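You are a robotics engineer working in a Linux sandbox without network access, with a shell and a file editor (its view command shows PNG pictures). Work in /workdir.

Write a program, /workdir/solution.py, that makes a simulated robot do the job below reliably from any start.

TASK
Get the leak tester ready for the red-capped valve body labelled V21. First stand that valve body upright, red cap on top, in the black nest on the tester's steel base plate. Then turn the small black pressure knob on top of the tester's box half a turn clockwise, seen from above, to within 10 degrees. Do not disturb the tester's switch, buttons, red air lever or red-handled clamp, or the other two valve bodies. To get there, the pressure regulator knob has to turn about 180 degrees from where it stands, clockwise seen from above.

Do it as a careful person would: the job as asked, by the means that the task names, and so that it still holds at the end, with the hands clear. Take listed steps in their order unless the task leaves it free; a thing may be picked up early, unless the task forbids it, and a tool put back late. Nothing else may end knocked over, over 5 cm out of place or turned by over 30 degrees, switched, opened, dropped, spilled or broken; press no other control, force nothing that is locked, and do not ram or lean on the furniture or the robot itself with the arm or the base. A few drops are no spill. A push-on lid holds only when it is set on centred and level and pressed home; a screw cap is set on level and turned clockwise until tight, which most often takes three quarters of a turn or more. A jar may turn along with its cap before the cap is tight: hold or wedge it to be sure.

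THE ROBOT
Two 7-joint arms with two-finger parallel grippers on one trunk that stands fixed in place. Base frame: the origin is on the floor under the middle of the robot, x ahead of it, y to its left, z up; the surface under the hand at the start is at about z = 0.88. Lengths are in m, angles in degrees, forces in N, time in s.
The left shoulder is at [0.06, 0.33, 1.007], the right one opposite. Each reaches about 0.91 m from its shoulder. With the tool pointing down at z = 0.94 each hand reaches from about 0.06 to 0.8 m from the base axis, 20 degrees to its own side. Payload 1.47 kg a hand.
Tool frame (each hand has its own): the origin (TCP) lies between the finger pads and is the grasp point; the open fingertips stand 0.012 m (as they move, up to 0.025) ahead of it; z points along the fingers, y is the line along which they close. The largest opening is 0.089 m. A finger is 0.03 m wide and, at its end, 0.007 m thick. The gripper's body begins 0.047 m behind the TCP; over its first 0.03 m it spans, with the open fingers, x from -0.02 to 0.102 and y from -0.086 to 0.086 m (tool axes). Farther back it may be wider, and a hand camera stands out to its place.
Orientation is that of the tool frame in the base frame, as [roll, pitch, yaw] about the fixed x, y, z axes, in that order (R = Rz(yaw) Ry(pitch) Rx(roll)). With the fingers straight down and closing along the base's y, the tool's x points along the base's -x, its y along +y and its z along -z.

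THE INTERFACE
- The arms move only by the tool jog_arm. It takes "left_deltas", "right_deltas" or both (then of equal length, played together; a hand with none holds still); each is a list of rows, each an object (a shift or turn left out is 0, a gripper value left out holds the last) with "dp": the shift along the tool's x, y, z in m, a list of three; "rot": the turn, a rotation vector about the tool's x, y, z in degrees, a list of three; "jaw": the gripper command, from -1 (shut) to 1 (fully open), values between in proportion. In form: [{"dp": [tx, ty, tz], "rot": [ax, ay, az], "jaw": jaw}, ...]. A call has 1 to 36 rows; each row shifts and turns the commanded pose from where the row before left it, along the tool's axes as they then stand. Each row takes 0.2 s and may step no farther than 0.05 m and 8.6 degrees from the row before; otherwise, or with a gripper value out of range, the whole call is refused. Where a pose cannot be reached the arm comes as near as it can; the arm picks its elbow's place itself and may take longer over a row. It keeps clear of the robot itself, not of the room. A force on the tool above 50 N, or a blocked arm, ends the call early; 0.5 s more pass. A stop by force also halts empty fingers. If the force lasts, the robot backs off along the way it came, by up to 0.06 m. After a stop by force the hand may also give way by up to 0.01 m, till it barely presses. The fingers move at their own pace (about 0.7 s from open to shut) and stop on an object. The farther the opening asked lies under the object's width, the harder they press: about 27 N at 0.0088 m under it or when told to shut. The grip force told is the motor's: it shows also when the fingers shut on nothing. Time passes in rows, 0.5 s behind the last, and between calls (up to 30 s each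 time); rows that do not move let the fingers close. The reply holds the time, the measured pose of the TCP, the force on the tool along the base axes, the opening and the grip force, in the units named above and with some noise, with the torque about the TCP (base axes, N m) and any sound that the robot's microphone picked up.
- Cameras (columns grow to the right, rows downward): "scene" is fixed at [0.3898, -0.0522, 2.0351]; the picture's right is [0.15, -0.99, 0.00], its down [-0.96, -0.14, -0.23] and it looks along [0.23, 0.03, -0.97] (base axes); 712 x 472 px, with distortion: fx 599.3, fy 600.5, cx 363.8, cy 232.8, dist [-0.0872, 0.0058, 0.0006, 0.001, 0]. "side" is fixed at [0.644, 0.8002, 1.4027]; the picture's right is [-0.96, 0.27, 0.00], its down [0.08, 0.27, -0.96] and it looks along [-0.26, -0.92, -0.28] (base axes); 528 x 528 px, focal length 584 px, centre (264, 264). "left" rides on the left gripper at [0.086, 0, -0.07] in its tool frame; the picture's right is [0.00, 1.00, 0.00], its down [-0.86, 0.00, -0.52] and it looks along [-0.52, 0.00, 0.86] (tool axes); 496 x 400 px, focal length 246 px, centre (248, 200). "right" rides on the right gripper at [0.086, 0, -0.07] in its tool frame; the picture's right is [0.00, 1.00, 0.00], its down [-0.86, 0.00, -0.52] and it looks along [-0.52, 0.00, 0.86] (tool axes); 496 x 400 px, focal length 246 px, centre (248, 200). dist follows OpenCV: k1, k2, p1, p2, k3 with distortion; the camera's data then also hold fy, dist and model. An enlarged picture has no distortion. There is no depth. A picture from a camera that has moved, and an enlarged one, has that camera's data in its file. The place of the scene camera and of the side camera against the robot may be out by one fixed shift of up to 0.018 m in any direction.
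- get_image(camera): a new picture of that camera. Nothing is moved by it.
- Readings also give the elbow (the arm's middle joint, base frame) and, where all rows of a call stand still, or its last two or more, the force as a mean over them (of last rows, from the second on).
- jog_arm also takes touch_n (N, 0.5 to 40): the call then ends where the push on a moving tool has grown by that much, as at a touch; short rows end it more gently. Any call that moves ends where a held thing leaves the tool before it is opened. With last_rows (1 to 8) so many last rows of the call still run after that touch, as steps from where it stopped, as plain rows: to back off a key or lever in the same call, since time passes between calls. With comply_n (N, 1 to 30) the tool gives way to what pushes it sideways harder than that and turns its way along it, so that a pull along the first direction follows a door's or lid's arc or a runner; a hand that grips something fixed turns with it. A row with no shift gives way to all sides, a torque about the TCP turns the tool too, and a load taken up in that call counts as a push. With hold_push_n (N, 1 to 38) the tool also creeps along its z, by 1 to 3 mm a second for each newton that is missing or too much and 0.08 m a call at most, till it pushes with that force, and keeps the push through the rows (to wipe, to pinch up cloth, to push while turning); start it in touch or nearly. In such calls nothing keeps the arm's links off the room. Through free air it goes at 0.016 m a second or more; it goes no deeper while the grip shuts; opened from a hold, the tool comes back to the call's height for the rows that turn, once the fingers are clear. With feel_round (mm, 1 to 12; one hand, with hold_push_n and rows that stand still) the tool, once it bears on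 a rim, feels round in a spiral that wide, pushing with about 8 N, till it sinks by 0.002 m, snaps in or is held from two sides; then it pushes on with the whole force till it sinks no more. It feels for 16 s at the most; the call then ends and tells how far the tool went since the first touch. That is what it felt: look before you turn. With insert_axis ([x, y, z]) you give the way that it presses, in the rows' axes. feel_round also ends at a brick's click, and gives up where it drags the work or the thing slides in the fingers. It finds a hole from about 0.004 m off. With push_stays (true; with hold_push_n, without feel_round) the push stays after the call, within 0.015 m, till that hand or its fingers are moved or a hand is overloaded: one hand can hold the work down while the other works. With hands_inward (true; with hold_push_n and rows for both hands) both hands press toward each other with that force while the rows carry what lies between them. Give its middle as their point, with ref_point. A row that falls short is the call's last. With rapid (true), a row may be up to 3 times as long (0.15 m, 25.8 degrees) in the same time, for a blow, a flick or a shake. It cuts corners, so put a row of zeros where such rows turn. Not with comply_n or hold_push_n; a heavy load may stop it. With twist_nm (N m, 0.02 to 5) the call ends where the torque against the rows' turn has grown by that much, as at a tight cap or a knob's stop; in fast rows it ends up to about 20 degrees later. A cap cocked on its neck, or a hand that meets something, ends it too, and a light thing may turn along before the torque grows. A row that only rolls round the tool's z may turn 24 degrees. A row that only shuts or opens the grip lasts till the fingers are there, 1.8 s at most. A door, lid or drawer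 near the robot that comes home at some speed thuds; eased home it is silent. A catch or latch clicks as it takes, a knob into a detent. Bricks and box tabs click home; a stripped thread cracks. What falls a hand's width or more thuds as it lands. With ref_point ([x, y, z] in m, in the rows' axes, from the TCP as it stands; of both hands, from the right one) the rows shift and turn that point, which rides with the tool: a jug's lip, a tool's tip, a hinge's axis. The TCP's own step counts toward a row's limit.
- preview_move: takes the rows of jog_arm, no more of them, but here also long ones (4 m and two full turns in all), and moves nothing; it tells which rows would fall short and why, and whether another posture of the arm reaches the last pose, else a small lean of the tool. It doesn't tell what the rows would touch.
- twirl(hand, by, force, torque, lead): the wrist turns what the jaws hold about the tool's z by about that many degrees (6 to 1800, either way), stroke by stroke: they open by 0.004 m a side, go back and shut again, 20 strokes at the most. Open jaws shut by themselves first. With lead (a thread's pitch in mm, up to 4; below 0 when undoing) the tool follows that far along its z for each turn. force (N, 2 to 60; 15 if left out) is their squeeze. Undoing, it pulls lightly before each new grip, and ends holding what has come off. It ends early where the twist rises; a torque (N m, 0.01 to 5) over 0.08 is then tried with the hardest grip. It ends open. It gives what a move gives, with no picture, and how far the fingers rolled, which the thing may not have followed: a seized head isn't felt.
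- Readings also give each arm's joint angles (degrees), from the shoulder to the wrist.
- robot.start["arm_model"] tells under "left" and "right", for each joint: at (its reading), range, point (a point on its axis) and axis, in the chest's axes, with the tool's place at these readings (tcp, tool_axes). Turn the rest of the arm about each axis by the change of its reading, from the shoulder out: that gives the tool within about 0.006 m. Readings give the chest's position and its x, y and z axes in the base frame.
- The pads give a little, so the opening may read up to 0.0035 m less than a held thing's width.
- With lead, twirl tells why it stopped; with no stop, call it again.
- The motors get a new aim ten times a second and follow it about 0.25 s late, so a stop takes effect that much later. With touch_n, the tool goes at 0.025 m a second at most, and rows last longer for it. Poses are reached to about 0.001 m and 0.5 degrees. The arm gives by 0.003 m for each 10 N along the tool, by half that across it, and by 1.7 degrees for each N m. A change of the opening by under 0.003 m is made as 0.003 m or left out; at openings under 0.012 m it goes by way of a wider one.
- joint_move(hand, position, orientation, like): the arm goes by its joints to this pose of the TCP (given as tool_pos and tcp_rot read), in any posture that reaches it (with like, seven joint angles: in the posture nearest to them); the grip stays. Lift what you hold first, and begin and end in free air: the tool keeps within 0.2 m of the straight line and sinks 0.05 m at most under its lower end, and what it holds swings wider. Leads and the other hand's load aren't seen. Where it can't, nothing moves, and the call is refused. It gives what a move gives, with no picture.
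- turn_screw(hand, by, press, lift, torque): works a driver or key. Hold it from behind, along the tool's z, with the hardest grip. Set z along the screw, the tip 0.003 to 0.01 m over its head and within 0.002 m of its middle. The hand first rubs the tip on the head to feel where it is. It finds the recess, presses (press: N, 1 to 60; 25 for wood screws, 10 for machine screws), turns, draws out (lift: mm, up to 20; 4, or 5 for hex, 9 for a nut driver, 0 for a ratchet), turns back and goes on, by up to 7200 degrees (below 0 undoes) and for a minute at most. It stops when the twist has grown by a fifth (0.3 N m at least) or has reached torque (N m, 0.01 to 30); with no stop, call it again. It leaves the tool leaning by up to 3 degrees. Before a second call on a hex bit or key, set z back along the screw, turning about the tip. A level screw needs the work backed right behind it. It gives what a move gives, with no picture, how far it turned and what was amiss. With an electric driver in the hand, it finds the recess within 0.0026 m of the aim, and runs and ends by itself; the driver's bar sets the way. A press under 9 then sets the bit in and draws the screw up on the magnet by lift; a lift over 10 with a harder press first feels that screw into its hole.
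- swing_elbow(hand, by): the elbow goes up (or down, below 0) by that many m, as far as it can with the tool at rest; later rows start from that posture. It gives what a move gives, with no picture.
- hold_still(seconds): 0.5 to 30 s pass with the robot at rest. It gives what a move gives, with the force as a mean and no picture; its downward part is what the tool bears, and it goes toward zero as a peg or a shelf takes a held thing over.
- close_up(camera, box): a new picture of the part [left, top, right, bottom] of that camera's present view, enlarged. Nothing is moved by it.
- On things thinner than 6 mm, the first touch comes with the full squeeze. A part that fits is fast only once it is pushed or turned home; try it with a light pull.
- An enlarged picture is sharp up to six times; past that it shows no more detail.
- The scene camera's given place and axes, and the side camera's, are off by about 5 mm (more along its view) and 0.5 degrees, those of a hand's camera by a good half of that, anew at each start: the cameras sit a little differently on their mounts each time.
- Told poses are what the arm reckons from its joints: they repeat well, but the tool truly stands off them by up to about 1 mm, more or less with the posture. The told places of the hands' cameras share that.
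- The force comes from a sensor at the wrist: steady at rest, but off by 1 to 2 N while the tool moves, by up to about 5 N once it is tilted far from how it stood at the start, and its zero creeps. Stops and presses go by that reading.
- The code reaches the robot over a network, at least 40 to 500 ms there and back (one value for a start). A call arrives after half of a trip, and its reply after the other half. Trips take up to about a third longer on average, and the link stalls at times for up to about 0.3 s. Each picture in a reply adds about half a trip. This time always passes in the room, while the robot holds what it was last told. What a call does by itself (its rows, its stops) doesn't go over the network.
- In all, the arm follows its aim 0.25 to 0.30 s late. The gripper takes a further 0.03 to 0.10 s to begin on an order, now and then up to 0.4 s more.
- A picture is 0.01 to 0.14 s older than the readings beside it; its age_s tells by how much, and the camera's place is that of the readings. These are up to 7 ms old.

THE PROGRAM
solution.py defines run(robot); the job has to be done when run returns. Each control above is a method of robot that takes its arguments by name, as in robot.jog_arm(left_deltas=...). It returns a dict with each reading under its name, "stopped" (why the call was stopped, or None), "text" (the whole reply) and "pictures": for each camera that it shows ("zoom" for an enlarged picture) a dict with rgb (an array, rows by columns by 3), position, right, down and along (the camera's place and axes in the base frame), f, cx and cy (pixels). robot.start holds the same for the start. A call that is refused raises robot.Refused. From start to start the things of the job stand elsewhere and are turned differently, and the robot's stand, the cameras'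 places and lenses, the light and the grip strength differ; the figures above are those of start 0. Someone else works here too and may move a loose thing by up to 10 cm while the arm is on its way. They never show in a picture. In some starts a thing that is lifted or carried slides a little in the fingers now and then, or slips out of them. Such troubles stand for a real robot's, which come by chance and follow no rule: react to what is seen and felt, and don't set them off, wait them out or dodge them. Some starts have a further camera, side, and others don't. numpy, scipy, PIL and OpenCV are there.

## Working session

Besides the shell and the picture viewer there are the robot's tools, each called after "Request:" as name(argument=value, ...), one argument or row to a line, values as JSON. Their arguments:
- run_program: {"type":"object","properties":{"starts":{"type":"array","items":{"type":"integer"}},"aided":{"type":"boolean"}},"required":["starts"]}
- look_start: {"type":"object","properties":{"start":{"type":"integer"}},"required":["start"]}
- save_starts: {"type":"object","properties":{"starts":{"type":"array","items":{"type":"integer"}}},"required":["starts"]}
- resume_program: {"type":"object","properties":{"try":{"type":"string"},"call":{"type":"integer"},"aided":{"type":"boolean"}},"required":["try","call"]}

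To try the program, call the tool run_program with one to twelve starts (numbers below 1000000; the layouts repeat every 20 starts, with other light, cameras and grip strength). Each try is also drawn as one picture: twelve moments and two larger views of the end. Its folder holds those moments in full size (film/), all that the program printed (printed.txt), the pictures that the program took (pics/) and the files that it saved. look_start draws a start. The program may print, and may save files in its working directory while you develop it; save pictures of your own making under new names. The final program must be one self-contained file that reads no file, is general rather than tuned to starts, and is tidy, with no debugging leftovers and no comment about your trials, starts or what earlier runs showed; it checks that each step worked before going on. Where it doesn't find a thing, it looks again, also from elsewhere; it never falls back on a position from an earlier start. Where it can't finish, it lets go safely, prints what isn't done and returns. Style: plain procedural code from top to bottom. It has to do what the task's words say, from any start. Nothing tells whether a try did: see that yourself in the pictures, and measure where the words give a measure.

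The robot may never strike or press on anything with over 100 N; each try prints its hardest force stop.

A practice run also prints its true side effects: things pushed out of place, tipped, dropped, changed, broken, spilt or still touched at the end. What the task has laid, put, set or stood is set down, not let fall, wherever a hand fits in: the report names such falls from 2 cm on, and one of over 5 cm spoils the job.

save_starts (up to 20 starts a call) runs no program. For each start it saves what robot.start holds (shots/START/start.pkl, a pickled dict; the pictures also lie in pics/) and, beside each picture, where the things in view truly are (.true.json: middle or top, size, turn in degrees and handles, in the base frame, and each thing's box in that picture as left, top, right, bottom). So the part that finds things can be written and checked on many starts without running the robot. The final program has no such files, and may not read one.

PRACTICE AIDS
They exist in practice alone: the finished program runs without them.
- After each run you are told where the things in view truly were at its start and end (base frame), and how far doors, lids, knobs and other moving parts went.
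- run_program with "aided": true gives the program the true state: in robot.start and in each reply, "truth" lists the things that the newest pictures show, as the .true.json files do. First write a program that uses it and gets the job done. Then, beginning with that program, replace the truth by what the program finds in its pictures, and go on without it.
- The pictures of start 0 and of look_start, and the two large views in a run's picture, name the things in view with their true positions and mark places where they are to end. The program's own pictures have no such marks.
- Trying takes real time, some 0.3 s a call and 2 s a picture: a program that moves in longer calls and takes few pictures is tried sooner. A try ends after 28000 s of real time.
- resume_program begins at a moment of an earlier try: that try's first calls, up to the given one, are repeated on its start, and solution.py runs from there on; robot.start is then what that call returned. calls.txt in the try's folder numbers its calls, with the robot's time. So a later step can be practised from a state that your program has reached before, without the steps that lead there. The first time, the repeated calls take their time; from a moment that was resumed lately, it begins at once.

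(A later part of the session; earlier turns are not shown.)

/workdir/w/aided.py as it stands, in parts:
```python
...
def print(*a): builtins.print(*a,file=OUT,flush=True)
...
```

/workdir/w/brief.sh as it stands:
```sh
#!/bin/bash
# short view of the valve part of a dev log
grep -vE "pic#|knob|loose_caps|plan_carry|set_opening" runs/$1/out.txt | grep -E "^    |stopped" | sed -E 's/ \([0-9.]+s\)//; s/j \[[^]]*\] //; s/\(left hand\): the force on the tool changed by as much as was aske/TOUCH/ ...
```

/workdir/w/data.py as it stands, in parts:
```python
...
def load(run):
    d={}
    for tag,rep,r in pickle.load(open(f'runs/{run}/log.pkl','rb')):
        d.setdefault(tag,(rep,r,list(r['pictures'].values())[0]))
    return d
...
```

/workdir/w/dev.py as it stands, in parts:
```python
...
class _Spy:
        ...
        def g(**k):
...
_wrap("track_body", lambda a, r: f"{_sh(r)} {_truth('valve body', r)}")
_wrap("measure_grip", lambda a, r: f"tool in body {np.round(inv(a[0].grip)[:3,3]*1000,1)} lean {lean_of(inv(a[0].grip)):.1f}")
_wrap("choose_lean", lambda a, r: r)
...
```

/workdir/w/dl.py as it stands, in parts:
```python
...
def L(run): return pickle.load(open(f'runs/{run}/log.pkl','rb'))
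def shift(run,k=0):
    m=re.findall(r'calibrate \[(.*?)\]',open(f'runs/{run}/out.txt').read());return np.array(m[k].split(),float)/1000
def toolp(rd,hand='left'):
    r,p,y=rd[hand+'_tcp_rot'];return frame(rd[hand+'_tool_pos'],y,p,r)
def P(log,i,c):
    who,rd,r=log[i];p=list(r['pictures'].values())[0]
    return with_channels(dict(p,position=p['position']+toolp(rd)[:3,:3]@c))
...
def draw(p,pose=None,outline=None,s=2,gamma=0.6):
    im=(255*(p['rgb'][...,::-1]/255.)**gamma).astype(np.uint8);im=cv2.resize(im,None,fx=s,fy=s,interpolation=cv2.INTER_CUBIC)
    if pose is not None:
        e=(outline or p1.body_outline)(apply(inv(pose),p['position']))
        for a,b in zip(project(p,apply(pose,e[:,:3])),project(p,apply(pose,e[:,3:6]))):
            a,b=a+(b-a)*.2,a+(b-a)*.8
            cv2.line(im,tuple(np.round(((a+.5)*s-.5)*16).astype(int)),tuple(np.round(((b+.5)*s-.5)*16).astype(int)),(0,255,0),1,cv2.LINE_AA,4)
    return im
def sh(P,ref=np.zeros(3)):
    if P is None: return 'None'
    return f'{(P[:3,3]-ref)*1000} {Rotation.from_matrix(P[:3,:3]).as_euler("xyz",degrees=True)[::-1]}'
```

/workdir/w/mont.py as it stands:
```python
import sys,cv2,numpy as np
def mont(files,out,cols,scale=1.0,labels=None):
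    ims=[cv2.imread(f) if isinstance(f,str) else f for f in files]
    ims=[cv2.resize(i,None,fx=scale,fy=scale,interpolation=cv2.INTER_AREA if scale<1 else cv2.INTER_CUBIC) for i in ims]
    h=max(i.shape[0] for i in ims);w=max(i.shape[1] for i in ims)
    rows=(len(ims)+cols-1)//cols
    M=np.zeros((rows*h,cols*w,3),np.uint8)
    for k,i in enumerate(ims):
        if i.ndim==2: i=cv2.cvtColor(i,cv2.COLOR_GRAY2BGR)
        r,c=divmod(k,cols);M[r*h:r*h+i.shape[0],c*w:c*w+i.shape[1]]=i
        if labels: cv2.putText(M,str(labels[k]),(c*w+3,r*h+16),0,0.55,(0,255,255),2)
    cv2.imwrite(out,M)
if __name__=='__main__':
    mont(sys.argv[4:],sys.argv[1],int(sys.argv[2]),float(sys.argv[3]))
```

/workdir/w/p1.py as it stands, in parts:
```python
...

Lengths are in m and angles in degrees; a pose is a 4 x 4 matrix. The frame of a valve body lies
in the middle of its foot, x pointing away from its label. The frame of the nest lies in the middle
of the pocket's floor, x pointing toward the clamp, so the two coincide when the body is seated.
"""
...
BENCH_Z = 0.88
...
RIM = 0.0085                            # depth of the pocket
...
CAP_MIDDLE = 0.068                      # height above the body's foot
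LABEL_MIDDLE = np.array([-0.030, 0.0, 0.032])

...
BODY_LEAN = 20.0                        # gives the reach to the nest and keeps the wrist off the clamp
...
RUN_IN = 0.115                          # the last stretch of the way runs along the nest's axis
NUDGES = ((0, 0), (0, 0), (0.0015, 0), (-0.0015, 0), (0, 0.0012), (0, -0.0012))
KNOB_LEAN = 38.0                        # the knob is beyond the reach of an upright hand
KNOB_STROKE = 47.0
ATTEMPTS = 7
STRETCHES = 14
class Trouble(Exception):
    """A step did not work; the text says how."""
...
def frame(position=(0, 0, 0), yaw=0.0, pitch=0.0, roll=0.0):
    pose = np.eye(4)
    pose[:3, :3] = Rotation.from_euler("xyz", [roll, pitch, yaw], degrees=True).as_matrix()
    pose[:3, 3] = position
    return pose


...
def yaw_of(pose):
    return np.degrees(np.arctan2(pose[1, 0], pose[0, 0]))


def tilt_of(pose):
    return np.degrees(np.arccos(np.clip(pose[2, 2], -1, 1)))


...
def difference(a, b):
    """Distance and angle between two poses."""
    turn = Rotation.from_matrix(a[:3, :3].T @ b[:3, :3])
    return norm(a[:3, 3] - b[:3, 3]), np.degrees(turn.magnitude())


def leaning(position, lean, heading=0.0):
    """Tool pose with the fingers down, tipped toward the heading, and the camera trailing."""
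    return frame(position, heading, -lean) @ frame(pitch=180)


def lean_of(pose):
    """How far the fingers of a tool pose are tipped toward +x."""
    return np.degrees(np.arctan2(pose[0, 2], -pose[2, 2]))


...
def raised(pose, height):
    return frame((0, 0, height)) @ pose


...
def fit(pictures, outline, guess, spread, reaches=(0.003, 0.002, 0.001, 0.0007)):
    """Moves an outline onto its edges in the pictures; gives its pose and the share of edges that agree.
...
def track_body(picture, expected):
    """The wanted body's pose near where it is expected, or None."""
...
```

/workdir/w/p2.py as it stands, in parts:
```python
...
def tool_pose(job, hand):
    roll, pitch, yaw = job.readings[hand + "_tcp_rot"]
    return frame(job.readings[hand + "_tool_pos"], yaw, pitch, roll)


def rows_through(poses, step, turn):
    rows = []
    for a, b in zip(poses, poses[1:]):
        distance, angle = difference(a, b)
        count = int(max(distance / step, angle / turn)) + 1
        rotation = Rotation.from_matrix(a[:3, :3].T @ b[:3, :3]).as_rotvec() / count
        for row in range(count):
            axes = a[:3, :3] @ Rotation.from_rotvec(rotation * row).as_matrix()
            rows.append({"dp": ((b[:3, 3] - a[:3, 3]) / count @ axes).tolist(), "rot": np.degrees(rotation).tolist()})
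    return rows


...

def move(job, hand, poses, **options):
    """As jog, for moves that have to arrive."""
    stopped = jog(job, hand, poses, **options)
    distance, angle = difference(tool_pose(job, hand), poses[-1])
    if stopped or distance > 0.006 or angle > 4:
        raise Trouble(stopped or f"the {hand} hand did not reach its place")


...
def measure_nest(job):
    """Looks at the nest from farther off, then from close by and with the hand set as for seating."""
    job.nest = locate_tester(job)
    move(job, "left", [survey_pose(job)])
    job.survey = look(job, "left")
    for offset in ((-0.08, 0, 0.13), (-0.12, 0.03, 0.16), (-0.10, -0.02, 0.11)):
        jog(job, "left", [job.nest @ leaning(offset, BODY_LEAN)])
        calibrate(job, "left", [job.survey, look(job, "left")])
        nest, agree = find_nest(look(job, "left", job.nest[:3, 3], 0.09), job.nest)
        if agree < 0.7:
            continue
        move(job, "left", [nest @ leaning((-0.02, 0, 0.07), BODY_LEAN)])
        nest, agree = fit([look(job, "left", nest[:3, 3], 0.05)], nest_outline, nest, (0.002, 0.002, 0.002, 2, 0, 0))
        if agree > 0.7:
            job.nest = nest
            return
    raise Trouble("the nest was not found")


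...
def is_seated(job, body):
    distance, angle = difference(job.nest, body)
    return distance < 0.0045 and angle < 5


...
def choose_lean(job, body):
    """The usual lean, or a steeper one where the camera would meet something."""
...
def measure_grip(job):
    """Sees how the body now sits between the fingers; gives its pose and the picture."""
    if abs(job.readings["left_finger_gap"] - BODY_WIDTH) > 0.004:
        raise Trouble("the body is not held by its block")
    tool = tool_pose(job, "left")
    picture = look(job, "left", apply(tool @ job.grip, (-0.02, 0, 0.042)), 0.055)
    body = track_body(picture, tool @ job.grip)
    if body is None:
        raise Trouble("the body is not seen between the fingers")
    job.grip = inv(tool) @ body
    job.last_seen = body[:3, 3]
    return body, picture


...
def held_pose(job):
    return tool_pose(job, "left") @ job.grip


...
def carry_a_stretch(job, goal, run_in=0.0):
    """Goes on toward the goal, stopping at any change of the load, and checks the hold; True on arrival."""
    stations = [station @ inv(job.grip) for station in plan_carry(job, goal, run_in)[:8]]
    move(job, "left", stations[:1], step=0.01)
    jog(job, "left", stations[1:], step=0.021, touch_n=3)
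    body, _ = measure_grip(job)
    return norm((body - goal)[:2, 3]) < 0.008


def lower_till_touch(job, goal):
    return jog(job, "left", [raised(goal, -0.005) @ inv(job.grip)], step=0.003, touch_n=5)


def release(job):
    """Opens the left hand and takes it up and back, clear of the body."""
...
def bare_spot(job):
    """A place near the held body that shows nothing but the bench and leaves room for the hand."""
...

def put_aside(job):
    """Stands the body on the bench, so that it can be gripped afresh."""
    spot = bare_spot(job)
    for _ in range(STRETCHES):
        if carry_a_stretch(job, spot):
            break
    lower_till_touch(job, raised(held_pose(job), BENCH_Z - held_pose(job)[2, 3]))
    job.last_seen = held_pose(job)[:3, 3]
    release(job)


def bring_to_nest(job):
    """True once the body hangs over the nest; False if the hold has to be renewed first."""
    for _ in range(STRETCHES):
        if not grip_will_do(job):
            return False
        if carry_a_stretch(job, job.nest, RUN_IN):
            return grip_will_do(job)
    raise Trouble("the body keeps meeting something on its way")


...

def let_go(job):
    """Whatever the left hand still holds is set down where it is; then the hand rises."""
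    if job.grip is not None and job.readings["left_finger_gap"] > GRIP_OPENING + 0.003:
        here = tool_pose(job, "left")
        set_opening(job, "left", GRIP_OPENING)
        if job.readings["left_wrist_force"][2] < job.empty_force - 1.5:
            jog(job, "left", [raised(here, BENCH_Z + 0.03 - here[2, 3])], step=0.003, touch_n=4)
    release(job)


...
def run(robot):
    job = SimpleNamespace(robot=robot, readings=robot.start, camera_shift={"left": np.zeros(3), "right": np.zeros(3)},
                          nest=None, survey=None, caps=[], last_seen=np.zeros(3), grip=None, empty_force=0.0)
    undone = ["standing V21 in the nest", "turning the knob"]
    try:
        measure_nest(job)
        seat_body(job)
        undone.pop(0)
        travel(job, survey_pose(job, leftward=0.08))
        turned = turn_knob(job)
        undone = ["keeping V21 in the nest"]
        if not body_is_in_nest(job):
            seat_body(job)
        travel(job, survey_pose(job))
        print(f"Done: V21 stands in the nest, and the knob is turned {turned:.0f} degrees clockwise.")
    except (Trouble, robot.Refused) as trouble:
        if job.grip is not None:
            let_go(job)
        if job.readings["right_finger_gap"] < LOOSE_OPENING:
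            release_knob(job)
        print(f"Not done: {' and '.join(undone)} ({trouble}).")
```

Request:
resume_program(
  try="007_start7",
  call=35,
  aided=true,
)

```text
start 7: the program ran to its end; ended at 95 s after 17 calls; force stops 0; side effects: module is still touched; picture: runs/008_start7/film.png
truly, at the start (base frame, m): dispensing valve body middle [0.462, 0.145, 0.916], turned -86.0 degrees; leak tester nest top [0.669, -0.005, 0.904], turned -90.0 degrees; pressure regulator knob middle [0.748, -0.152, 1.094], turned to 0.0 degrees (shut 0.0, open 270.0); dispensing valve body middle [0.557, 0.14, 0.916], turned -97.0 degrees; dispensing valve body middle [0.652, 0.15, 0.916], turned -87.0 degrees; dust cap middle [0.463, 0.145, 0.948], turned -86.0 degrees
truly, at the end (base frame, m): dispensing valve body middle [0.673, -0.004, 0.942], turned -90.0 degrees; leak tester nest top [0.669, -0.005, 0.904], turned -90.0 degrees; pressure regulator knob middle [0.748, -0.152, 1.094], turned to 0.0 degrees (shut 0.0, open 270.0); dispensing valve body middle [0.557, 0.14, 0.916], turned -97.0 degrees; dispensing valve body middle [0.652, 0.15, 0.916], turned -87.0 degrees; dust cap middle [0.676, -0.003, 0.975], turned -90.0 degrees; clamp bar middle [0.744, -0.005, 1.038], turned to 82.0 degrees (shut -3.0, open 90.0); clamp pad middle [0.726, -0.005, 1.075], slid to -0.0 (shut 0.0, open 0.003); tester power switch middle [0.688, -0.138, 0.928], turned to -25.0 degrees (shut -25.0, open 25.0); hex key middle [0.545, -0.02, 0.881], turned -85.0 degrees; dust cap middle [0.653, 0.15, 0.948], turned -87.0 degrees; toggle clamp middle [0.784, -0.005, 1.085], turned to 95.0 degrees (shut 0.0, open 95.0); dust cap middle [0.558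, 0.14, 0.948], turned -97.0 degrees; test button middle [0.695, -0.215, 0.932], slid to -0.0 (shut 0.0, open 0.003); cross screwdriver middle [0.555, -0.22, 0.895], turned 86.0 degrees; vent button middle [0.695, -0.279, 0.932], slid to -0.0 (shut 0.0, open 0.003)
truly, parts that move: pressure regulator knob turns from 0 (shut) to 270 (open) degrees: 0 at the start, 0 to 0 on the way, 0 at the end; clamp pad slides from 0 (shut) to 3 (open) mm: -0 at the start, -0 to -0 on the way, -0 at the end; clamp bar turns from -3 (shut) to 90 (open) degrees: 82 at the start, 82 to 82 on the way, 82 at the end; tester power switch turns from -25 (shut) to 25 (open) degrees: -25 at the start, -25 to -25 on the way, -25 at the end; toggle clamp turns from 0 (shut) to 95 (open) degrees: 95 at the start, 95 to 95 on the way, 95 at the end; test button slides from 0 (shut) to 3 (open) mm: -0 at the start, -0 to -0 on the way, -0 at the end; vent button slides from 0 (shut) to 3 (open) mm: -0 at the start, -0 to -0 on the way, -0 at the end
713, -0.005, 0.955] [-179.6, 20.8, 179.8] [-0.2, 0.1, 0.0] [-0.01, 0.13, 0.01] 
up 66.2 [0.6713, -0.005, 0.9604] [-179.6, 20.9, 179.8] [-0.2, -0.1, -3.4] [0.01, -0.02, 0.01] 
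zero 67.6 [0.6713, -0.005, 0.9606] [-179.6, 21.0, 179.8] [-0.2, 0.1, -3.5] [-0.02, -0.03, 0.0] 
zero 69.0 [0.6713, -0.005, 0.9606] [-179.6, 21.0, 179.8] [-0.2, 0.4, -3.2] [-0.07, -0.01, -0.02] 
zero 70.4 [0.6713, -0.005, 0.9606] [-179.6, 21.0, 179.8] [-0.3, 0.0, -3.4] [-0.01, -0.03, 0.01] 
y+1 72.1 [0.6713, -0.005, 0.9606] [-179.6, 21.0, 179.8] [0.0, 0.2, -3.4] [-0.04, 0.0, 0.0] 
y+1 73.7 [0.671, -0.004, 0.9606] [-179.6, 21.0, 179.8] [-0.2, 0.3, -3.4] [-0.05, -0.03, -0.01] 
y+1 75.3 [0.671, -0.004, 0.9606] [-179.6, 21.0, 179.8] [0.0, -0.1, -3.1] [0.01, 0.01, 0.01] 
y-1 76.9 [0.671, -0.004, 0.9606] [-179.6, 21.0, 179.8] [-0.1, 0.2, -3.3] [-0.04, -0.01, -0.01] 
y-1 78.6 [0.671, -0.004, 0.9606] [-179.6, 21.0, 179.8] [0.0, 0.1, -3.4] [-0.02, 0.0, 0.0] 
y-1 80.2 [0.6707, -0.0054, 0.9602] [-179.6, 21.0, 179.8] [0.1, 0.3, -3.3] [-0.05, 0.01, -0.01] 
down 81.8 [0.6711, -0.0054, 0.9573] [-179.6, 21.0, 179.8] [-0.1, 0.2, -3.0] [-0.03, 0.0, 0.0] 
feel 93.0 [0.6751, -0.0034, 0.9483] [-178.9, 19.7, -179.8] [0.4, -0.3, 0.0] [-0.11, -0.1, -0.04] stopped in row 3 (left hand): it sank and bears again, or is held from two sides; the commanded pose is now the measured one
t: 93.0
left_tool_pos: [0.6751, -0.0034, 0.9483]
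left_tcp_rot: [-178.9, 19.7, -179.8]
left_wrist_force: [0.4, -0.3, 0.0]
left_mean force: [1.33, -0.45, 2.42]
left_moment: [-0.11, -0.1, -0.04]
left_finger_gap: 0.0381
left_finger_force: 17.7
left_joint angles: [27.4, 34.1, 4.7, 78.7, -15.2, 50.7, -141.2]
left_elbow: [0.242, 0.231, 1.2201]
right_tool_pos: [0.2914, -0.1343, 1.3255]
right_tcp_rot: [180.0, 0.1, 179.9]
right_wrist_force: [-0.3, 0.0, -0.1]
right_mean force: [-0.13, 0.12, 0.09]
right_moment: [0.0, -0.04, 0.0]
right_finger_gap: 0.0889
right_finger_force: 0.1
right_joint angles: [36.5, -10.3, 2.8, 63.4, 0.5, 126.9, -140.3]
right_elbow: [0.058, -0.328, 1.3049]
left joints allow a turn about the tool's z of: [40.0, -350.0]
the left tool went since the first touch: [0.0038, 0.002, -0.0067]
chest position: [0.0001, -0.0, 1.007]
chest axes: [[1.0, 0.0, 0.0], [0.0, 1.0, 0.0], [0.0, 0.0, 
end 94.2 [0.6752, -0.0034, 0.9483] [-178.9, 19.6, -179.8] [-0.3, 0.0, -2.0] [-0.03, -0.04, -0.01] 
{'name': 'dispensing valve body', 'centre': [0.673, -0.004, 0.942], 'size': [0.038, 0.061, 0.071], 'yaw': -90.0, 'tilt': 5, 'foot_top_z': [0.904, 0.98]}
```

```bash
cd /workdir; grep -h -m1 "force on the tool changed" -r runs/005_start2/out.txt | cut -c1-60; python3 - <<'E'
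import pickle
for tag,rep,r in pickle.load(open('runs/005_start2/log.pkl','rb')):
    if rep.get('stopped'): print(rep['stopped'])
s=open('w/p2.py').read()
a=s.index("def rows_through");b=s.index("def move(")
s=s[:a]+'''def part_way(a, b, share):
    rotation = Rotation.from_matrix(a[:3, :3].T @ b[:3, :3]).as_rotvec()
    pose = frame(a[:3, 3] + share * (b[:3, 3] - a[:3, 3]))
    pose[:3, :3] = a[:3, :3] @ Rotation.from_rotvec(share * rotation).as_matrix()
    return pose


def jog(job, hand, poses, step=0.04, turn=7.0, **stops):
    """Leads the tool through the poses and lets it settle; gives why it stopped early, or None.

    Rows count from the commanded pose, about which the measured one scatters. So they start from the
    last aim, drawn a little toward the measured pose, unless the two have come apart.
    """
    here, aim = tool_pose(job, hand), job.aims.pop(hand, None)
    close = aim is not None and np.all(np.less(difference(aim, here), (0.0025, 1.5)))
    path = [part_way(aim, here, 0.3) if close else here]
    for goal in poses:
        start = path[-1]
        count = int(np.max(np.divide(difference(start, goal), (step, turn)))) + 1
        path += [part_way(start, goal, share) for share in np.arange(1, count + 1) / count]
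    steps = [inv(a) @ b for a, b in zip(path, path[1:])] + [np.eye(4)] * 2
    rows = [{"dp": pose[:3, 3].tolist(), "rot": Rotation.from_matrix(pose[:3, :3]).as_rotvec(True).tolist()}
            for pose in steps]
    for first in range(0, len(rows), 36):
        job.readings = job.robot.jog_arm(**{hand + "_deltas": rows[first:first + 36]}, **stops)
        stopped = job.readings["stopped"]
        if stopped:
            job.readings = job.robot.hold_still(seconds=0.5)
            return stopped
    job.aims[hand] = path[-1]
    return None


'''+s[b:]
s=s.replace('readings=robot.start, camera_shift={"left": np.zeros(3), "right": np.zeros(3)},\n                          nest=None,','readings=robot.start, aims={},\n                          camera_shift={"left": np.zeros(3), "right": np.zeros(3)},\n                          nest=None,')
open('w/p2.py','w').write(s)
E
cat > w/exp1.py <<'E'

class _Stop(Exception): pass
_insert = insert
def insert(job):
    _insert(job)
    mid = raised(held_pose(job), 0.002)
    out = []
    for d in ((0,1),(0,-1),(1,0),(-1,0)):
        jog(job, "left", [mid @ inv(job.grip)], step=0.002)
        st = jog(job, "left", [frame((d[0]*0.005, d[1]*0.005, 0)) @ mid @ inv(job.grip)], step=0.001, touch_n=2.5)
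        F = job.readings["left_wrist_force"]
        body, pic = measure_grip(job)
        rel = inv(job.nest) @ body
        out.append(f"{d} {np.round(rel[:3,3]*1000,1).tolist()} yaw {yaw_of(rel):.1f} tilt {tilt_of(rel):.1f} F {F} {bool(st)}")
    print("\n".join(out))
    raise _Stop
_run2 = run
def run(robot):
    try: _run2(robot)
    except _Stop: pass
E
cat w/p1.py w/p2.py w/dev.py w/exp1.py > solution.py
```

```text
go left [0.669 0.045 0.935] err [0.  0.2 9.4] 0.2 stopped in
stopped in row 8 (left hand): the held thing left the tool; the commanded pose is now the measured one
stopped in row 13 (left hand): the force on the tool changed by as much as was asked; the commanded pose now lies on the row's line, as far along as the tool got
```

Request:
run_program(
  starts=[7,14,9],
  aided=true,
)

```text
start 7: the program ran to its end; ended at 92 s after 64 calls; force stops 0; side effects: module is still touched; picture: runs/009_start7/film.png
truly, at the start (base frame, m): dispensing valve body middle [0.462, 0.145, 0.916], turned -86.0 degrees; leak tester nest top [0.669, -0.005, 0.904], turned -90.0 degrees; pressure regulator knob middle [0.748, -0.152, 1.094], turned to 0.0 degrees (shut 0.0, open 270.0); dispensing valve body middle [0.557, 0.14, 0.916], turned -97.0 degrees; dispensing valve body middle [0.652, 0.15, 0.916], turned -87.0 degrees; dust cap middle [0.463, 0.145, 0.948], turned -86.0 degrees
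truly, at the end (base frame, m): dispensing valve body middle [0.668, -0.004, 0.942], turned -90.0 degrees; leak tester nest top [0.669, -0.005, 0.904], turned -90.0 degrees; pressure regulator knob middle [0.748, -0.152, 1.094], turned to 0.0 degrees (shut 0.0, open 270.0); dispensing valve body middle [0.557, 0.14, 0.916], turned -97.0 degrees; dispensing valve body middle [0.652, 0.15, 0.916], turned -87.0 degrees; dust cap middle [0.669, -0.005, 0.975], turned -90.0 degrees; clamp bar middle [0.744, -0.005, 1.038], turned to 82.0 degrees (shut -3.0, open 90.0); tester power switch middle [0.688, -0.138, 0.928], turned to -25.0 degrees (shut -25.0, open 25.0); clamp pad middle [0.726, -0.005, 1.075], slid to -0.0 (shut 0.0, open 0.003); hex key middle [0.545, -0.02, 0.881], turned -85.0 degrees; dust cap middle [0.653, 0.15, 0.948], turned -87.0 degrees; toggle clamp middle [0.784, -0.005, 1.085], turned to 95.0 degrees (shut 0.0, open 95.0); dust cap middle [0.558, 0.14, 0.948], turned -97.0 degrees; test button middle [0.695, -0.215, 0.932], slid to -0.0 (shut 0.0, open 0.003); cross screwdriver middle [0.555, -0.22, 0.895], turned 86.0 degrees; vent button middle [0.695, -0.279, 0.932], slid to -0.0 (shut 0.0, open 0.003)
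truly, parts that move: pressure regulator knob turns from 0 (shut) to 270 (open) degrees: 0 at the start, 0 to 0 on the way, 0 at the end; clamp pad slides from 0 (shut) to 3 (open) mm: -0 at the start, -0 to -0 on the way, -0 at the end; clamp bar turns from -3 (shut) to 90 (open) degrees: 82 at the start, 82 to 82 on the way, 82 at the end; tester power switch turns from -25 (shut) to 25 (open) degrees: -25 at the start, -25 to -25 on the way, -25 at the end; toggle clamp turns from 0 (shut) to 95 (open) degrees: 95 at the start, 95 to 95 on the way, 95 at the end; test button slides from 0 (shut) to 3 (open) mm: -0 at the start, -0 to -0 on the way, -0 at the end; vent button slides from 0 (shut) to 3 (open) mm: -0 at the start, -0 to -0 on the way, -0 at the end
(0, 1) [1.9, 1.0, 1.2] yaw 0.0 tilt 0.1 F [-0.2, -0.8, -2.8] True
(0, -1) [1.8, -1.3, 1.7] yaw -0.5 tilt 0.1 F [-0.4, 0.5, -3.2] True
(1, 0) [1.8, -0.2, 1.5] yaw 0.2 tilt 0.3 F [-0.8, 0.0, -3.0] True
(-1, 0) [0.1, 0.9, 1.9] yaw 0.3 tilt 0.3 F [0.2, 0.2, -3.4] True

start 14: the program ran to its end; ended at 64 s after 49 calls; force stops 0; side effects: module is still touched; picture: runs/009_start14/film.png
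truly, at the start (base frame, m): dispensing valve body middle [0.604, 0.114, 0.916], turned -86.0 degrees; leak tester nest top [0.719, -0.005, 0.904], turned -90.0 degrees; pressure regulator knob middle [0.798, -0.152, 1.094], turned to 0.0 degrees (shut 0.0, open 270.0); dispensing valve body middle [0.699, 0.109, 0.916], turned -97.0 degrees; dispensing valve body middle [0.794, 0.119, 0.916], turned -87.0 degrees
truly, at the end (base frame, m): dispensing valve body middle [0.718, -0.005, 0.942], turned -89.0 degrees; leak tester nest top [0.719, -0.005, 0.904], turned -90.0 degrees; pressure regulator knob middle [0.798, -0.152, 1.094], turned to 0.0 degrees (shut 0.0, open 270.0); dispensing valve body middle [0.699, 0.109, 0.916], turned -97.0 degrees; dispensing valve body middle [0.794, 0.119, 0.916], turned -87.0 degrees; dust cap middle [0.719, -0.005, 0.975], turned -89.0 degrees; clamp bar middle [0.794, -0.005, 1.038], turned to 82.0 degrees (shut -3.0, open 90.0); dust cap middle [0.7, 0.109, 0.948], turned -97.0 degrees; clamp pad middle [0.776, -0.005, 1.075], slid to -0.0 (shut 0.0, open 0.003); tester power switch middle [0.738, -0.138, 0.928], turned to -25.0 degrees (shut -25.0, open 25.0); dust cap middle [0.795, 0.119, 0.948], turned -87.0 degrees; hex key middle [0.595, -0.02, 0.881], turned -85.0 degrees; toggle clamp middle [0.834, -0.005, 1.085], turned to 95.0 degrees (shut 0.0, open 95.0); test button middle [0.745, -0.215, 0.932], slid to -0.0 (shut 0.0, open 0.003); cross screwdriver middle [0.605, -0.22, 0.895], turned 86.0 degrees; vent button middle [0.745, -0.279, 0.932], slid to -0.0 (shut 0.0, open 0.003)
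truly, parts that move: pressure regulator knob turns from 0 (shut) to 270 (open) degrees: 0 at the start, 0 to 0 on the way, 0 at the end; clamp pad slides from 0 (shut) to 3 (open) mm: -0 at the start, -0 to -0 on the way, -0 at the end; clamp bar turns from -3 (shut) to 90 (open) degrees: 82 at the start, 82 to 82 on the way, 82 at the end; tester power switch turns from -25 (shut) to 25 (open) degrees: -25 at the start, -25 to -25 on the way, -25 at the end; toggle clamp turns from 0 (shut) to 95 (open) degrees: 95 at the start, 95 to 95 on the way, 95 at the end; test button slides from 0 (shut) to 3 (open) mm: -0 at the start, -0 to -0 on the way, -0 at the end; vent button slides from 0 (shut) to 3 (open) mm: -0 at the start, -0 to -0 on the way, -0 at the end
(0, 1) [1.0, 0.3, 1.5] yaw -1.4 tilt 0.4 F [-0.5, -0.2, -3.9] True
(0, -1) [0.5, -0.9, 2.1] yaw -0.2 tilt 0.3 F [-0.1, 1.1, -3.5] True
(1, 0) [1.8, -0.9, 1.8] yaw -0.3 tilt 0.3 F [-1.4, 0.4, -3.3] True
(-1, 0) [-0.1, -0.4, 2.2] yaw -0.4 tilt 0.3 F [-0.1, 0.4, -3.7] True

start 9: the program ran to its end; ended at 132 s after 105 calls; force stops 0; side effects: module is still touched; picture: runs/009_start9/film.png
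truly, at the start (base frame, m): dispensing valve body middle [0.576, 0.145, 0.916], turned -86.0 degrees; leak tester nest top [0.619, -0.005, 0.904], turned -90.0 degrees; pressure regulator knob middle [0.698, -0.152, 1.094], turned to 0.0 degrees (shut 0.0, open 270.0); dispensing valve body middle [0.671, 0.14, 0.916], turned -97.0 degrees; dispensing valve body middle [0.766, 0.15, 0.916], turned -87.0 degrees
truly, at the end (base frame, m): dispensing valve body middle [0.618, -0.006, 0.942], turned -90.0 degrees; leak tester nest top [0.619, -0.005, 0.904], turned -90.0 degrees; pressure regulator knob middle [0.698, -0.152, 1.094], turned to 0.0 degrees (shut 0.0, open 270.0); dispensing valve body middle [0.671, 0.14, 0.916], turned -97.0 degrees; dispensing valve body middle [0.766, 0.15, 0.916], turned -87.0 degrees; dust cap middle [0.619, -0.006, 0.975], turned -90.0 degrees; clamp bar middle [0.694, -0.005, 1.038], turned to 82.0 degrees (shut -3.0, open 90.0); tester power switch middle [0.638, -0.138, 0.928], turned to -25.0 degrees (shut -25.0, open 25.0); clamp pad middle [0.676, -0.005, 1.075], slid to -0.0 (shut 0.0, open 0.003); hex key middle [0.495, -0.02, 0.881], turned -85.0 degrees; dust cap middle [0.672, 0.14, 0.948], turned -97.0 degrees; toggle clamp middle [0.734, -0.005, 1.085], turned to 95.0 degrees (shut 0.0, open 95.0); test button middle [0.645, -0.215, 0.932], slid to -0.0 (shut 0.0, open 0.003); dust cap middle [0.767, 0.15, 0.948], turned -87.0 degrees; cross screwdriver middle [0.505, -0.22, 0.895], turned 86.0 degrees; vent button middle [0.645, -0.279, 0.932], slid to -0.0 (shut 0.0, open 0.003)
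truly, parts that move: pressure regulator knob turns from 0 (shut) to 270 (open) degrees: 0 at the start, 0 to 0 on the way, 0 at the end; clamp pad slides from 0 (shut) to 3 (open) mm: -0 at the start, -0 to -0 on the way, -0 at the end; clamp bar turns from -3 (shut) to 90 (open) degrees: 82 at the start, 82 to 82 on the way, 82 at the end; toggle clamp turns from 0 (shut) to 95 (open) degrees: 95 at the start, 95 to 95 on the way, 95 at the end; tester power switch turns from -25 (shut) to 25 (open) degrees: -25 at the start, -25 to -25 on the way, -25 at the end; test button slides from 0 (shut) to 3 (open) mm: -0 at the start, -0 to -0 on the way, -0 at the end; vent button slides from 0 (shut) to 3 (open) mm: -0 at the start, -0 to -0 on the way, -0 at the end
(0, 1) [0.3, 0.1, 1.6] yaw -1.1 tilt 0.3 F [-0.3, -1.2, -3.2] True
(0, -1) [1.1, -0.1, 1.9] yaw 1.9 tilt 0.1 F [-0.3, 0.0, -3.5] True
(1, 0) [1.1, -0.7, 1.5] yaw -2.5 tilt 0.5 F [0.6, 1.9, -4.2] True
(-1, 0) [-0.3, -1.9, 1.9] yaw -1.7 tilt 0.1 F [0.0, -0.8, -3.5] True
```

```bash
cd /workdir; w/brief.sh 009_start9 | cut -c1-170| head -50; python3 - <<'E'
import sys;sys.path.insert(0,'/workdir/w')
from dl import *
l=L('009_start9');c=shift('009_start9');ims=[]
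n=len(l)
for i in (10,n-3,n-2):
    p=P(l,i,c);e=toolp(l[i][1])@inv(leaning((0,0,.043),20));b=track_body(p,e);print(sh(b));ims.append(draw(p,b,gamma=.8)[:,200:800])
mont(ims,'w/m.png',3,1)
E
```

```text
fit finger_outline [516.4, -15.8, 1033.9] ypr[-180.0, 20.1, -179.9] 1.00
calibrate [ 0.4  0.8 -0. ]
find_nest [619.7, -4.9, 904.4] ypr[0.1, 0.0, 0.0] 0.95
fit nest_outline [620.0, -5.1, 904.1] ypr[0.1, 0.0, 0.0] 1.00
measure_nest [620.0, -5.1, 904.1] ypr[0.1, 0.0, 0.0]
body_under_cap [578.0, 145.2, 880.3] ypr[4.3, -0.2, 0.3] 1 TRUE err [ 1.9  0.  -0.2] yaw 4.0 tilt 0
choose_lean 20.0
[577.8, 144.6, 880.1] ypr[4.7, -0.3, 0.4] TRUE err [ 1.6  0.3 -0.4] yaw 4.0 tilt 0 G [ 0.8  0.3 43.8] lean 19.9
29.1 bring_to_nest>carry_a_stretch>jog l [0.5101, 0.1436, 0.9412] [-179.4, 19.4, -177.5] F [0.0, -0.5, 0.2] gap 0.0392 stopped in row 5 TOUCHd; the c 
[508.2, 143.5, 880.4] ypr[3.0, -0.1, 0.3] TRUE err [ 1.2  0.3 -0.1] yaw 3.0 tilt 0 G [ 1.9  0.4 60.8] lean 19.3
bare_spot [479.9, 134.7, 880.0] ypr[0.1, 0.0, 0.0]
[479.5, 134.5, 895.5] ypr[0.3, 0.1, -0.1] TRUE err [1.6 0.5 0. ] yaw 0.0 tilt 0 G [ 2.   0.2 61.1] lean 19.2
37.0 put_aside>lower_till_touch>jog l [0.4819, 0.1352, 0.9412] [-179.2, 19.2, 179.9] F [0.5, -0.9, -2.2] gap 0.0381 stopped in row 8 TOUCHd; the c 
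body_under_cap [480.7, 135.1, 879.5] ypr[0.2, -0.0, 0.2] 1 TRUE err [ 1.7 -0.1 -1. ] yaw 0.0 tilt 0
choose_lean 20.0
[480.0, 134.5, 880.1] ypr[0.4, -0.4, 0.1] TRUE err [ 0.7 -0.6 -0.4] yaw 0.0 tilt 0 G [ 1.3  0.3 42.9] lean 19.5
62.9 bring_to_nest>carry_a_stretch>jog l [0.4818, 0.1345, 0.9411] [-179.6, 19.7, -179.5] F [-0.1, -0.4, 0.3] gap 0.0381 stopped in row 1 TOUCHd; the c 
[480.5, 134.5, 880.1] ypr[0.9, -0.1, 0.3] TRUE err [ 1.4  0.3 -0.4] yaw 1.0 tilt 0 G [ 1.5  0.3 61. ] lean 19.6
bare_spot [479.9, 74.7, 880.0] ypr[0.1, 0.0, 0.0]
[479.5, 75.2, 894.4] ypr[0.1, -0.1, 0.3] TRUE err [ 1.5 -0.  -0.1] yaw 0.0 tilt 0 G [ 1.3  0.5 61.1] lean 19.4
71.7 put_aside>lower_till_touch>jog l [0.4817, 0.0755, 0.9411] [-179.7, 19.6, 179.6] F [-0.1, -0.7, -2.1] gap 0.0381 stopped in row 8 TOUCHd; the c 
body_under_cap [481.3, 75.2, 879.7] ypr[-0.1, -0.1, 0.2] 1 TRUE err [ 2.2  0.1 -0.8] yaw 0.0 tilt 0
choose_lean 20.0
[480.4, 75.3, 879.5] ypr[0.4, 0.5, 0.3] TRUE err [ 1.7  0.1 -1. ] yaw 0.0 tilt 0 G [ 0.4  0.1 43.9] lean 20.8
[543.5, -5.6, 928.2] ypr[-0.3, -0.1, -0.0] TRUE err [ 1.4 -0.5 -0.3] yaw -1.0 tilt 0 G [ 0.5  0.1 43.7] lean 20.5
[619.9, -4.8, 928.2] ypr[0.2, 0.0, 0.0] TRUE err [ 0.9  0.2 -0.3] yaw 0.0 tilt 0 G [ 0.8 -0.1 44. ] lean 20.6
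[620.3, -6.2, 917.9] ypr[-0.1, 0.1, -0.1] TRUE err [ 1.4 -0.1 -0.6] yaw 0.0 tilt 0 G [ 0.4  0.3 43.7] lean 20.7
fit nest_outline [620.1, -5.3, 903.9] ypr[0.1, 0.0, 0.0] 0.62
114.3 insert>lower_till_touch>jog l [0.6213, -0.005, 0.9479] [180.0, 20.5, -180.0] F [-0.1, -0.6, -1.7] gap 0.0381 stopped in row 7 TOUCHd; the c 
[620.7, -5.5, 903.9] ypr[-0.6, -0.1, -0.2] TRUE err [ 1.7 -0.4 -0.6] yaw 0.0 tilt 0 G [ 0.6  0.4 44. ] lean 20.4
118.6 seat_body>insert>jog l [0.621, -0.004, 0.9496] [-179.9, 20.5, -179.9] F [-0.3, -1.1, -3.0] gap 0.0381 stopped in row 4 TOUCHd; the c 
[620.3, -5.1, 905.7] ypr[-1.1, -0.1, -0.3] TRUE err [ 1.3 -0.9 -0.8] yaw 0.0 tilt 0 G [ 0.7  0.8 43.9] lean 20.4
123.0 seat_body>insert>jog l [0.6218, -0.0059, 0.9495] [180.0, 20.5, -179.5] F [0.0, 0.2, -3.4] gap 0.0381 stopped in row 6 TOUCHd; the c 
[621.2, -5.2, 906.1] ypr[1.9, -0.1, 0.1] TRUE err [ 1.1  0.7 -0.4] yaw 0.0 tilt 0 G [ 0.8 -0.5 43.6] lean 20.4
126.8 seat_body>insert>jog l [0.6217, -0.0052, 0.9495] [179.8, 20.5, 178.3] F [0.3, 1.2, -3.0] gap 0.0381 stopped in row 3 TOUCHd; the c 
[621.1, -5.8, 905.6] ypr[-2.4, -0.2, -0.5] TRUE err [ 2.  -0.5  0.1] yaw -2.0 tilt 1 G [ 0.5  0.7 43.8] lean 20.5
130.9 seat_body>insert>jog l [0.6203, -0.0058, 0.9498] [179.8, 20.4, 179.7] F [0.1, -0.5, -3.5] gap 0.0381 stopped in row 4 TOUCHd; the c 
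[619.7, -7.0, 906.0] ypr[-1.7, 0.1, -0.1] TRUE err [ 1.7 -1.  -0.5] yaw 0.0 tilt 0 G [ 0.6  1.2 43.9] lean 20.6
[578.  144.7 879.3] [4.9 0.5 0.4]
[621.2  -5.2 906. ] [ 2.  -0.1  0.1]
[621.1  -5.9 905.6] [-2.5 -0.2 -0.5]
```

View /workdir/w/m.png

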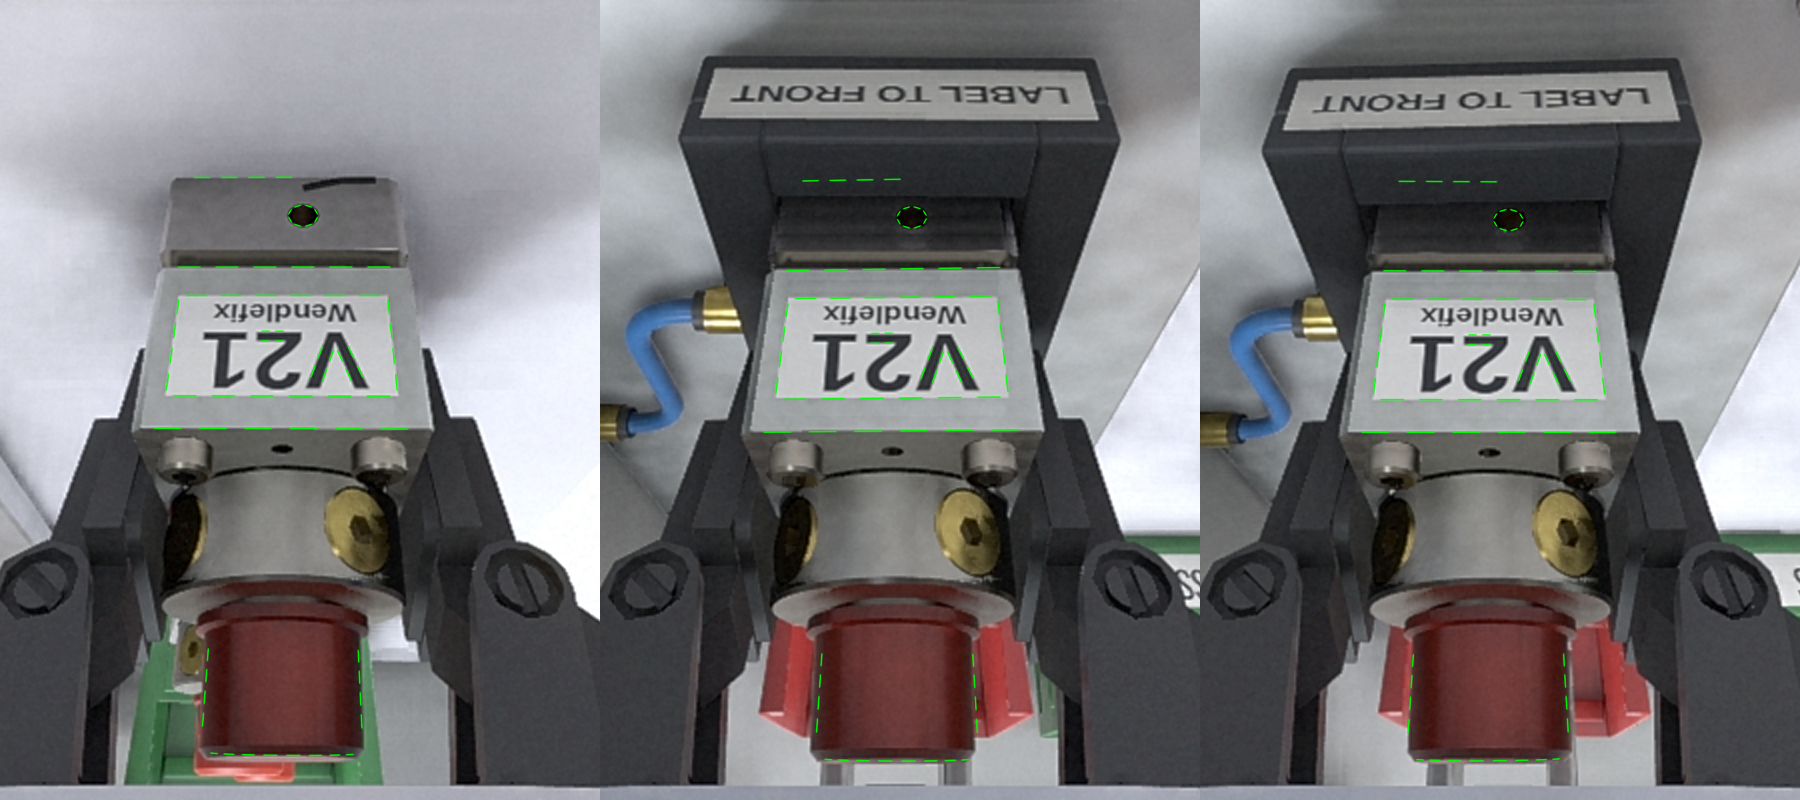

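```bash
cd /workdir; python3 - <<'E'
s=open('w/p1.py').read()
s=s.replace('''NUDGES = ((0, 0), (0, 0), (0.0015, 0), (-0.0015, 0), (0, 0.0012), (0, -0.0012))''','''NUDGES = 0.0008 * np.array([(0, 0), (0, 0), (1, 0), (-1, 0), (0, 1), (0, -1), (1, 1), (-1, -1), (1, -1), (-1, 1)])''')
s=s.replace('ATTEMPTS = 7','ATTEMPTS = 10')
s=s.replace('''LABEL_MIDDLE = ''','''CAP_OFFSET = 0.0008                     # the cap's axis stands this far behind the middle of the foot
LABEL_MIDDLE = ''',1)
s=s.replace('''The frame of a valve body lies
in the middle of its foot, x pointing away from its label. The frame of the nest lies in the middle
of the pocket's floor, x pointing toward the clamp, so the two coincide when the body is seated.''','''The frame of a valve body lies
in its foot under the cap, x pointing away from its label. The frame of the nest lies in the floor
of its pocket, x pointing toward the clamp, so that the two coincide when the body is seated.''')
open('w/p1.py','w').write(s)
s=open('w/p2.py').read()
s=s.replace('''            job.nest = nest
''','''            job.nest = nest @ frame((CAP_OFFSET, 0, 0))
''')
s=s.replace('''    job.grip = inv(tool) @ body
    job.last_seen = body[:3, 3]
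    return body, picture
''','''    # Unless the body hangs askew, the flat pads leave it free only to shift and to pitch.
    in_body = inv(body) @ tool
    flat = tool @ inv(leaning(in_body[:3, 3], lean_of(in_body)))
    if difference(flat, body)[1] < 3:
        body, _ = fit([picture], body_outline, flat, (0.003, 0.003, 0.003, 0, 3, 0), (0.002, 0.001, 0.0007))
    job.grip = inv(tool) @ body
    job.last_seen = body[:3, 3]
    return body
''').replace("gives its pose and the picture.","gives its pose.")
s=s.replace('''    body, _ = measure_grip(job)
    return norm((body - goal)[:2, 3]) < 0.008''','''    return norm((measure_grip(job) - goal)[:2, 3]) < 0.008''')
a=s.index("def put_aside");b=s.index("def bring_to_nest")
s=s[:a]+'''def put_aside(job):
    """Stands the body on the bench, unless it has slid down on it already, so that it can be gripped afresh."""
    body = held_pose(job)
    if body[2, 3] > BENCH_Z + 0.004 or tilt_of(body) > 8 or choose_lean(job, body) != BODY_LEAN:
        spot = bare_spot(job)
        for _ in range(STRETCHES):
            if carry_a_stretch(job, spot):
                break
        lower_till_touch(job, raised(held_pose(job), BENCH_Z - held_pose(job)[2, 3]))
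    release(job)


'''+s[b:]
a=s.index("def insert");b=s.index("def let_go")
s=s[:a]+'''def insert(job):
    """Lowers the body into the pocket by feel; where it meets the rim, lifts it and tries again."""
    for nudge in NUDGES:
        goal = job.nest @ frame((*nudge, 0))
        move(job, "left", [raised(held_pose(job), 0.004) @ inv(job.grip), raised(goal, RIM + 0.005) @ inv(job.grip)],
             step=0.005)
        measure_grip(job)
        lower_till_touch(job, goal, RIM + 0.004)
        if is_seated(job, measure_grip(job)):
            return
    raise Trouble("the body does not go down into the nest")


'''+s[b:]
s=s.replace('''def lower_till_touch(job, goal):
    return jog(job, "left", [raised(goal, -0.005) @ inv(job.grip)], step=0.003, touch_n=5)''','''def lower_till_touch(job, goal, height):
    """Brings the body straight down on the goal from that height, till something bears it."""
    jog(job, "left", [raised(goal, lift) @ inv(job.grip) for lift in (height, -0.005)], step=0.002, touch_n=4.5)''')
s=s.replace('''        lower_till_touch(job, raised(held_pose(job), BENCH_Z - held_pose(job)[2, 3]))
''','''        height = held_pose(job)[2, 3] - BENCH_Z
        lower_till_touch(job, raised(held_pose(job), -height), height)
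''')
open('w/p2.py','w').write(s)
s=open('w/dev.py').read()
s=s.replace('''f"tool in body {np.round(inv(a[0].grip)[:3,3]*1000,1)} lean {lean_of(inv(a[0].grip)):.1f}")''','''f"tool in body {np.round(inv(a[0].grip)[:3,3]*1000,1)} lean {lean_of(inv(a[0].grip)):.1f} rel {np.round((inv(a[0].nest)@r)[:3,3]*1000,1)}")''')
open('w/dev.py','w').write(s)
E
cat w/p1.py w/p2.py w/dev.py > solution.py; python3 -c "import ast;ast.parse(open('solution.py').read())"
cat > w/stat.py <<'E'
import sys,re,glob
for d in sorted(glob.glob(f'runs/{sys.argv[1]}_*')):
    t=open(d+'/out.txt').read()
    G=[tuple(map(float,m.split())) for m in re.findall(r'tool in body \[(.*?)\]',t)]
    print(d[5:],'picks',t.count('choose_lean'),'finds',len(re.findall(r'find_body>look',t)),'inserts',len(re.findall('insert>lower',t)),'maxdepth',max(g[2] for g in G),'none',t.count('None'),'left',t.count('left the tool'),'cal',re.findall(r'finger_outline.*\] (\S+)\n',t),'nest',re.findall(r'nest_outline.*\] (\S+)\n',t),'knob',re.findall(r'now (\S+)',t)[-1:],re.findall(r'sum (\S+)',t))
E
```

```text
(no output)
```

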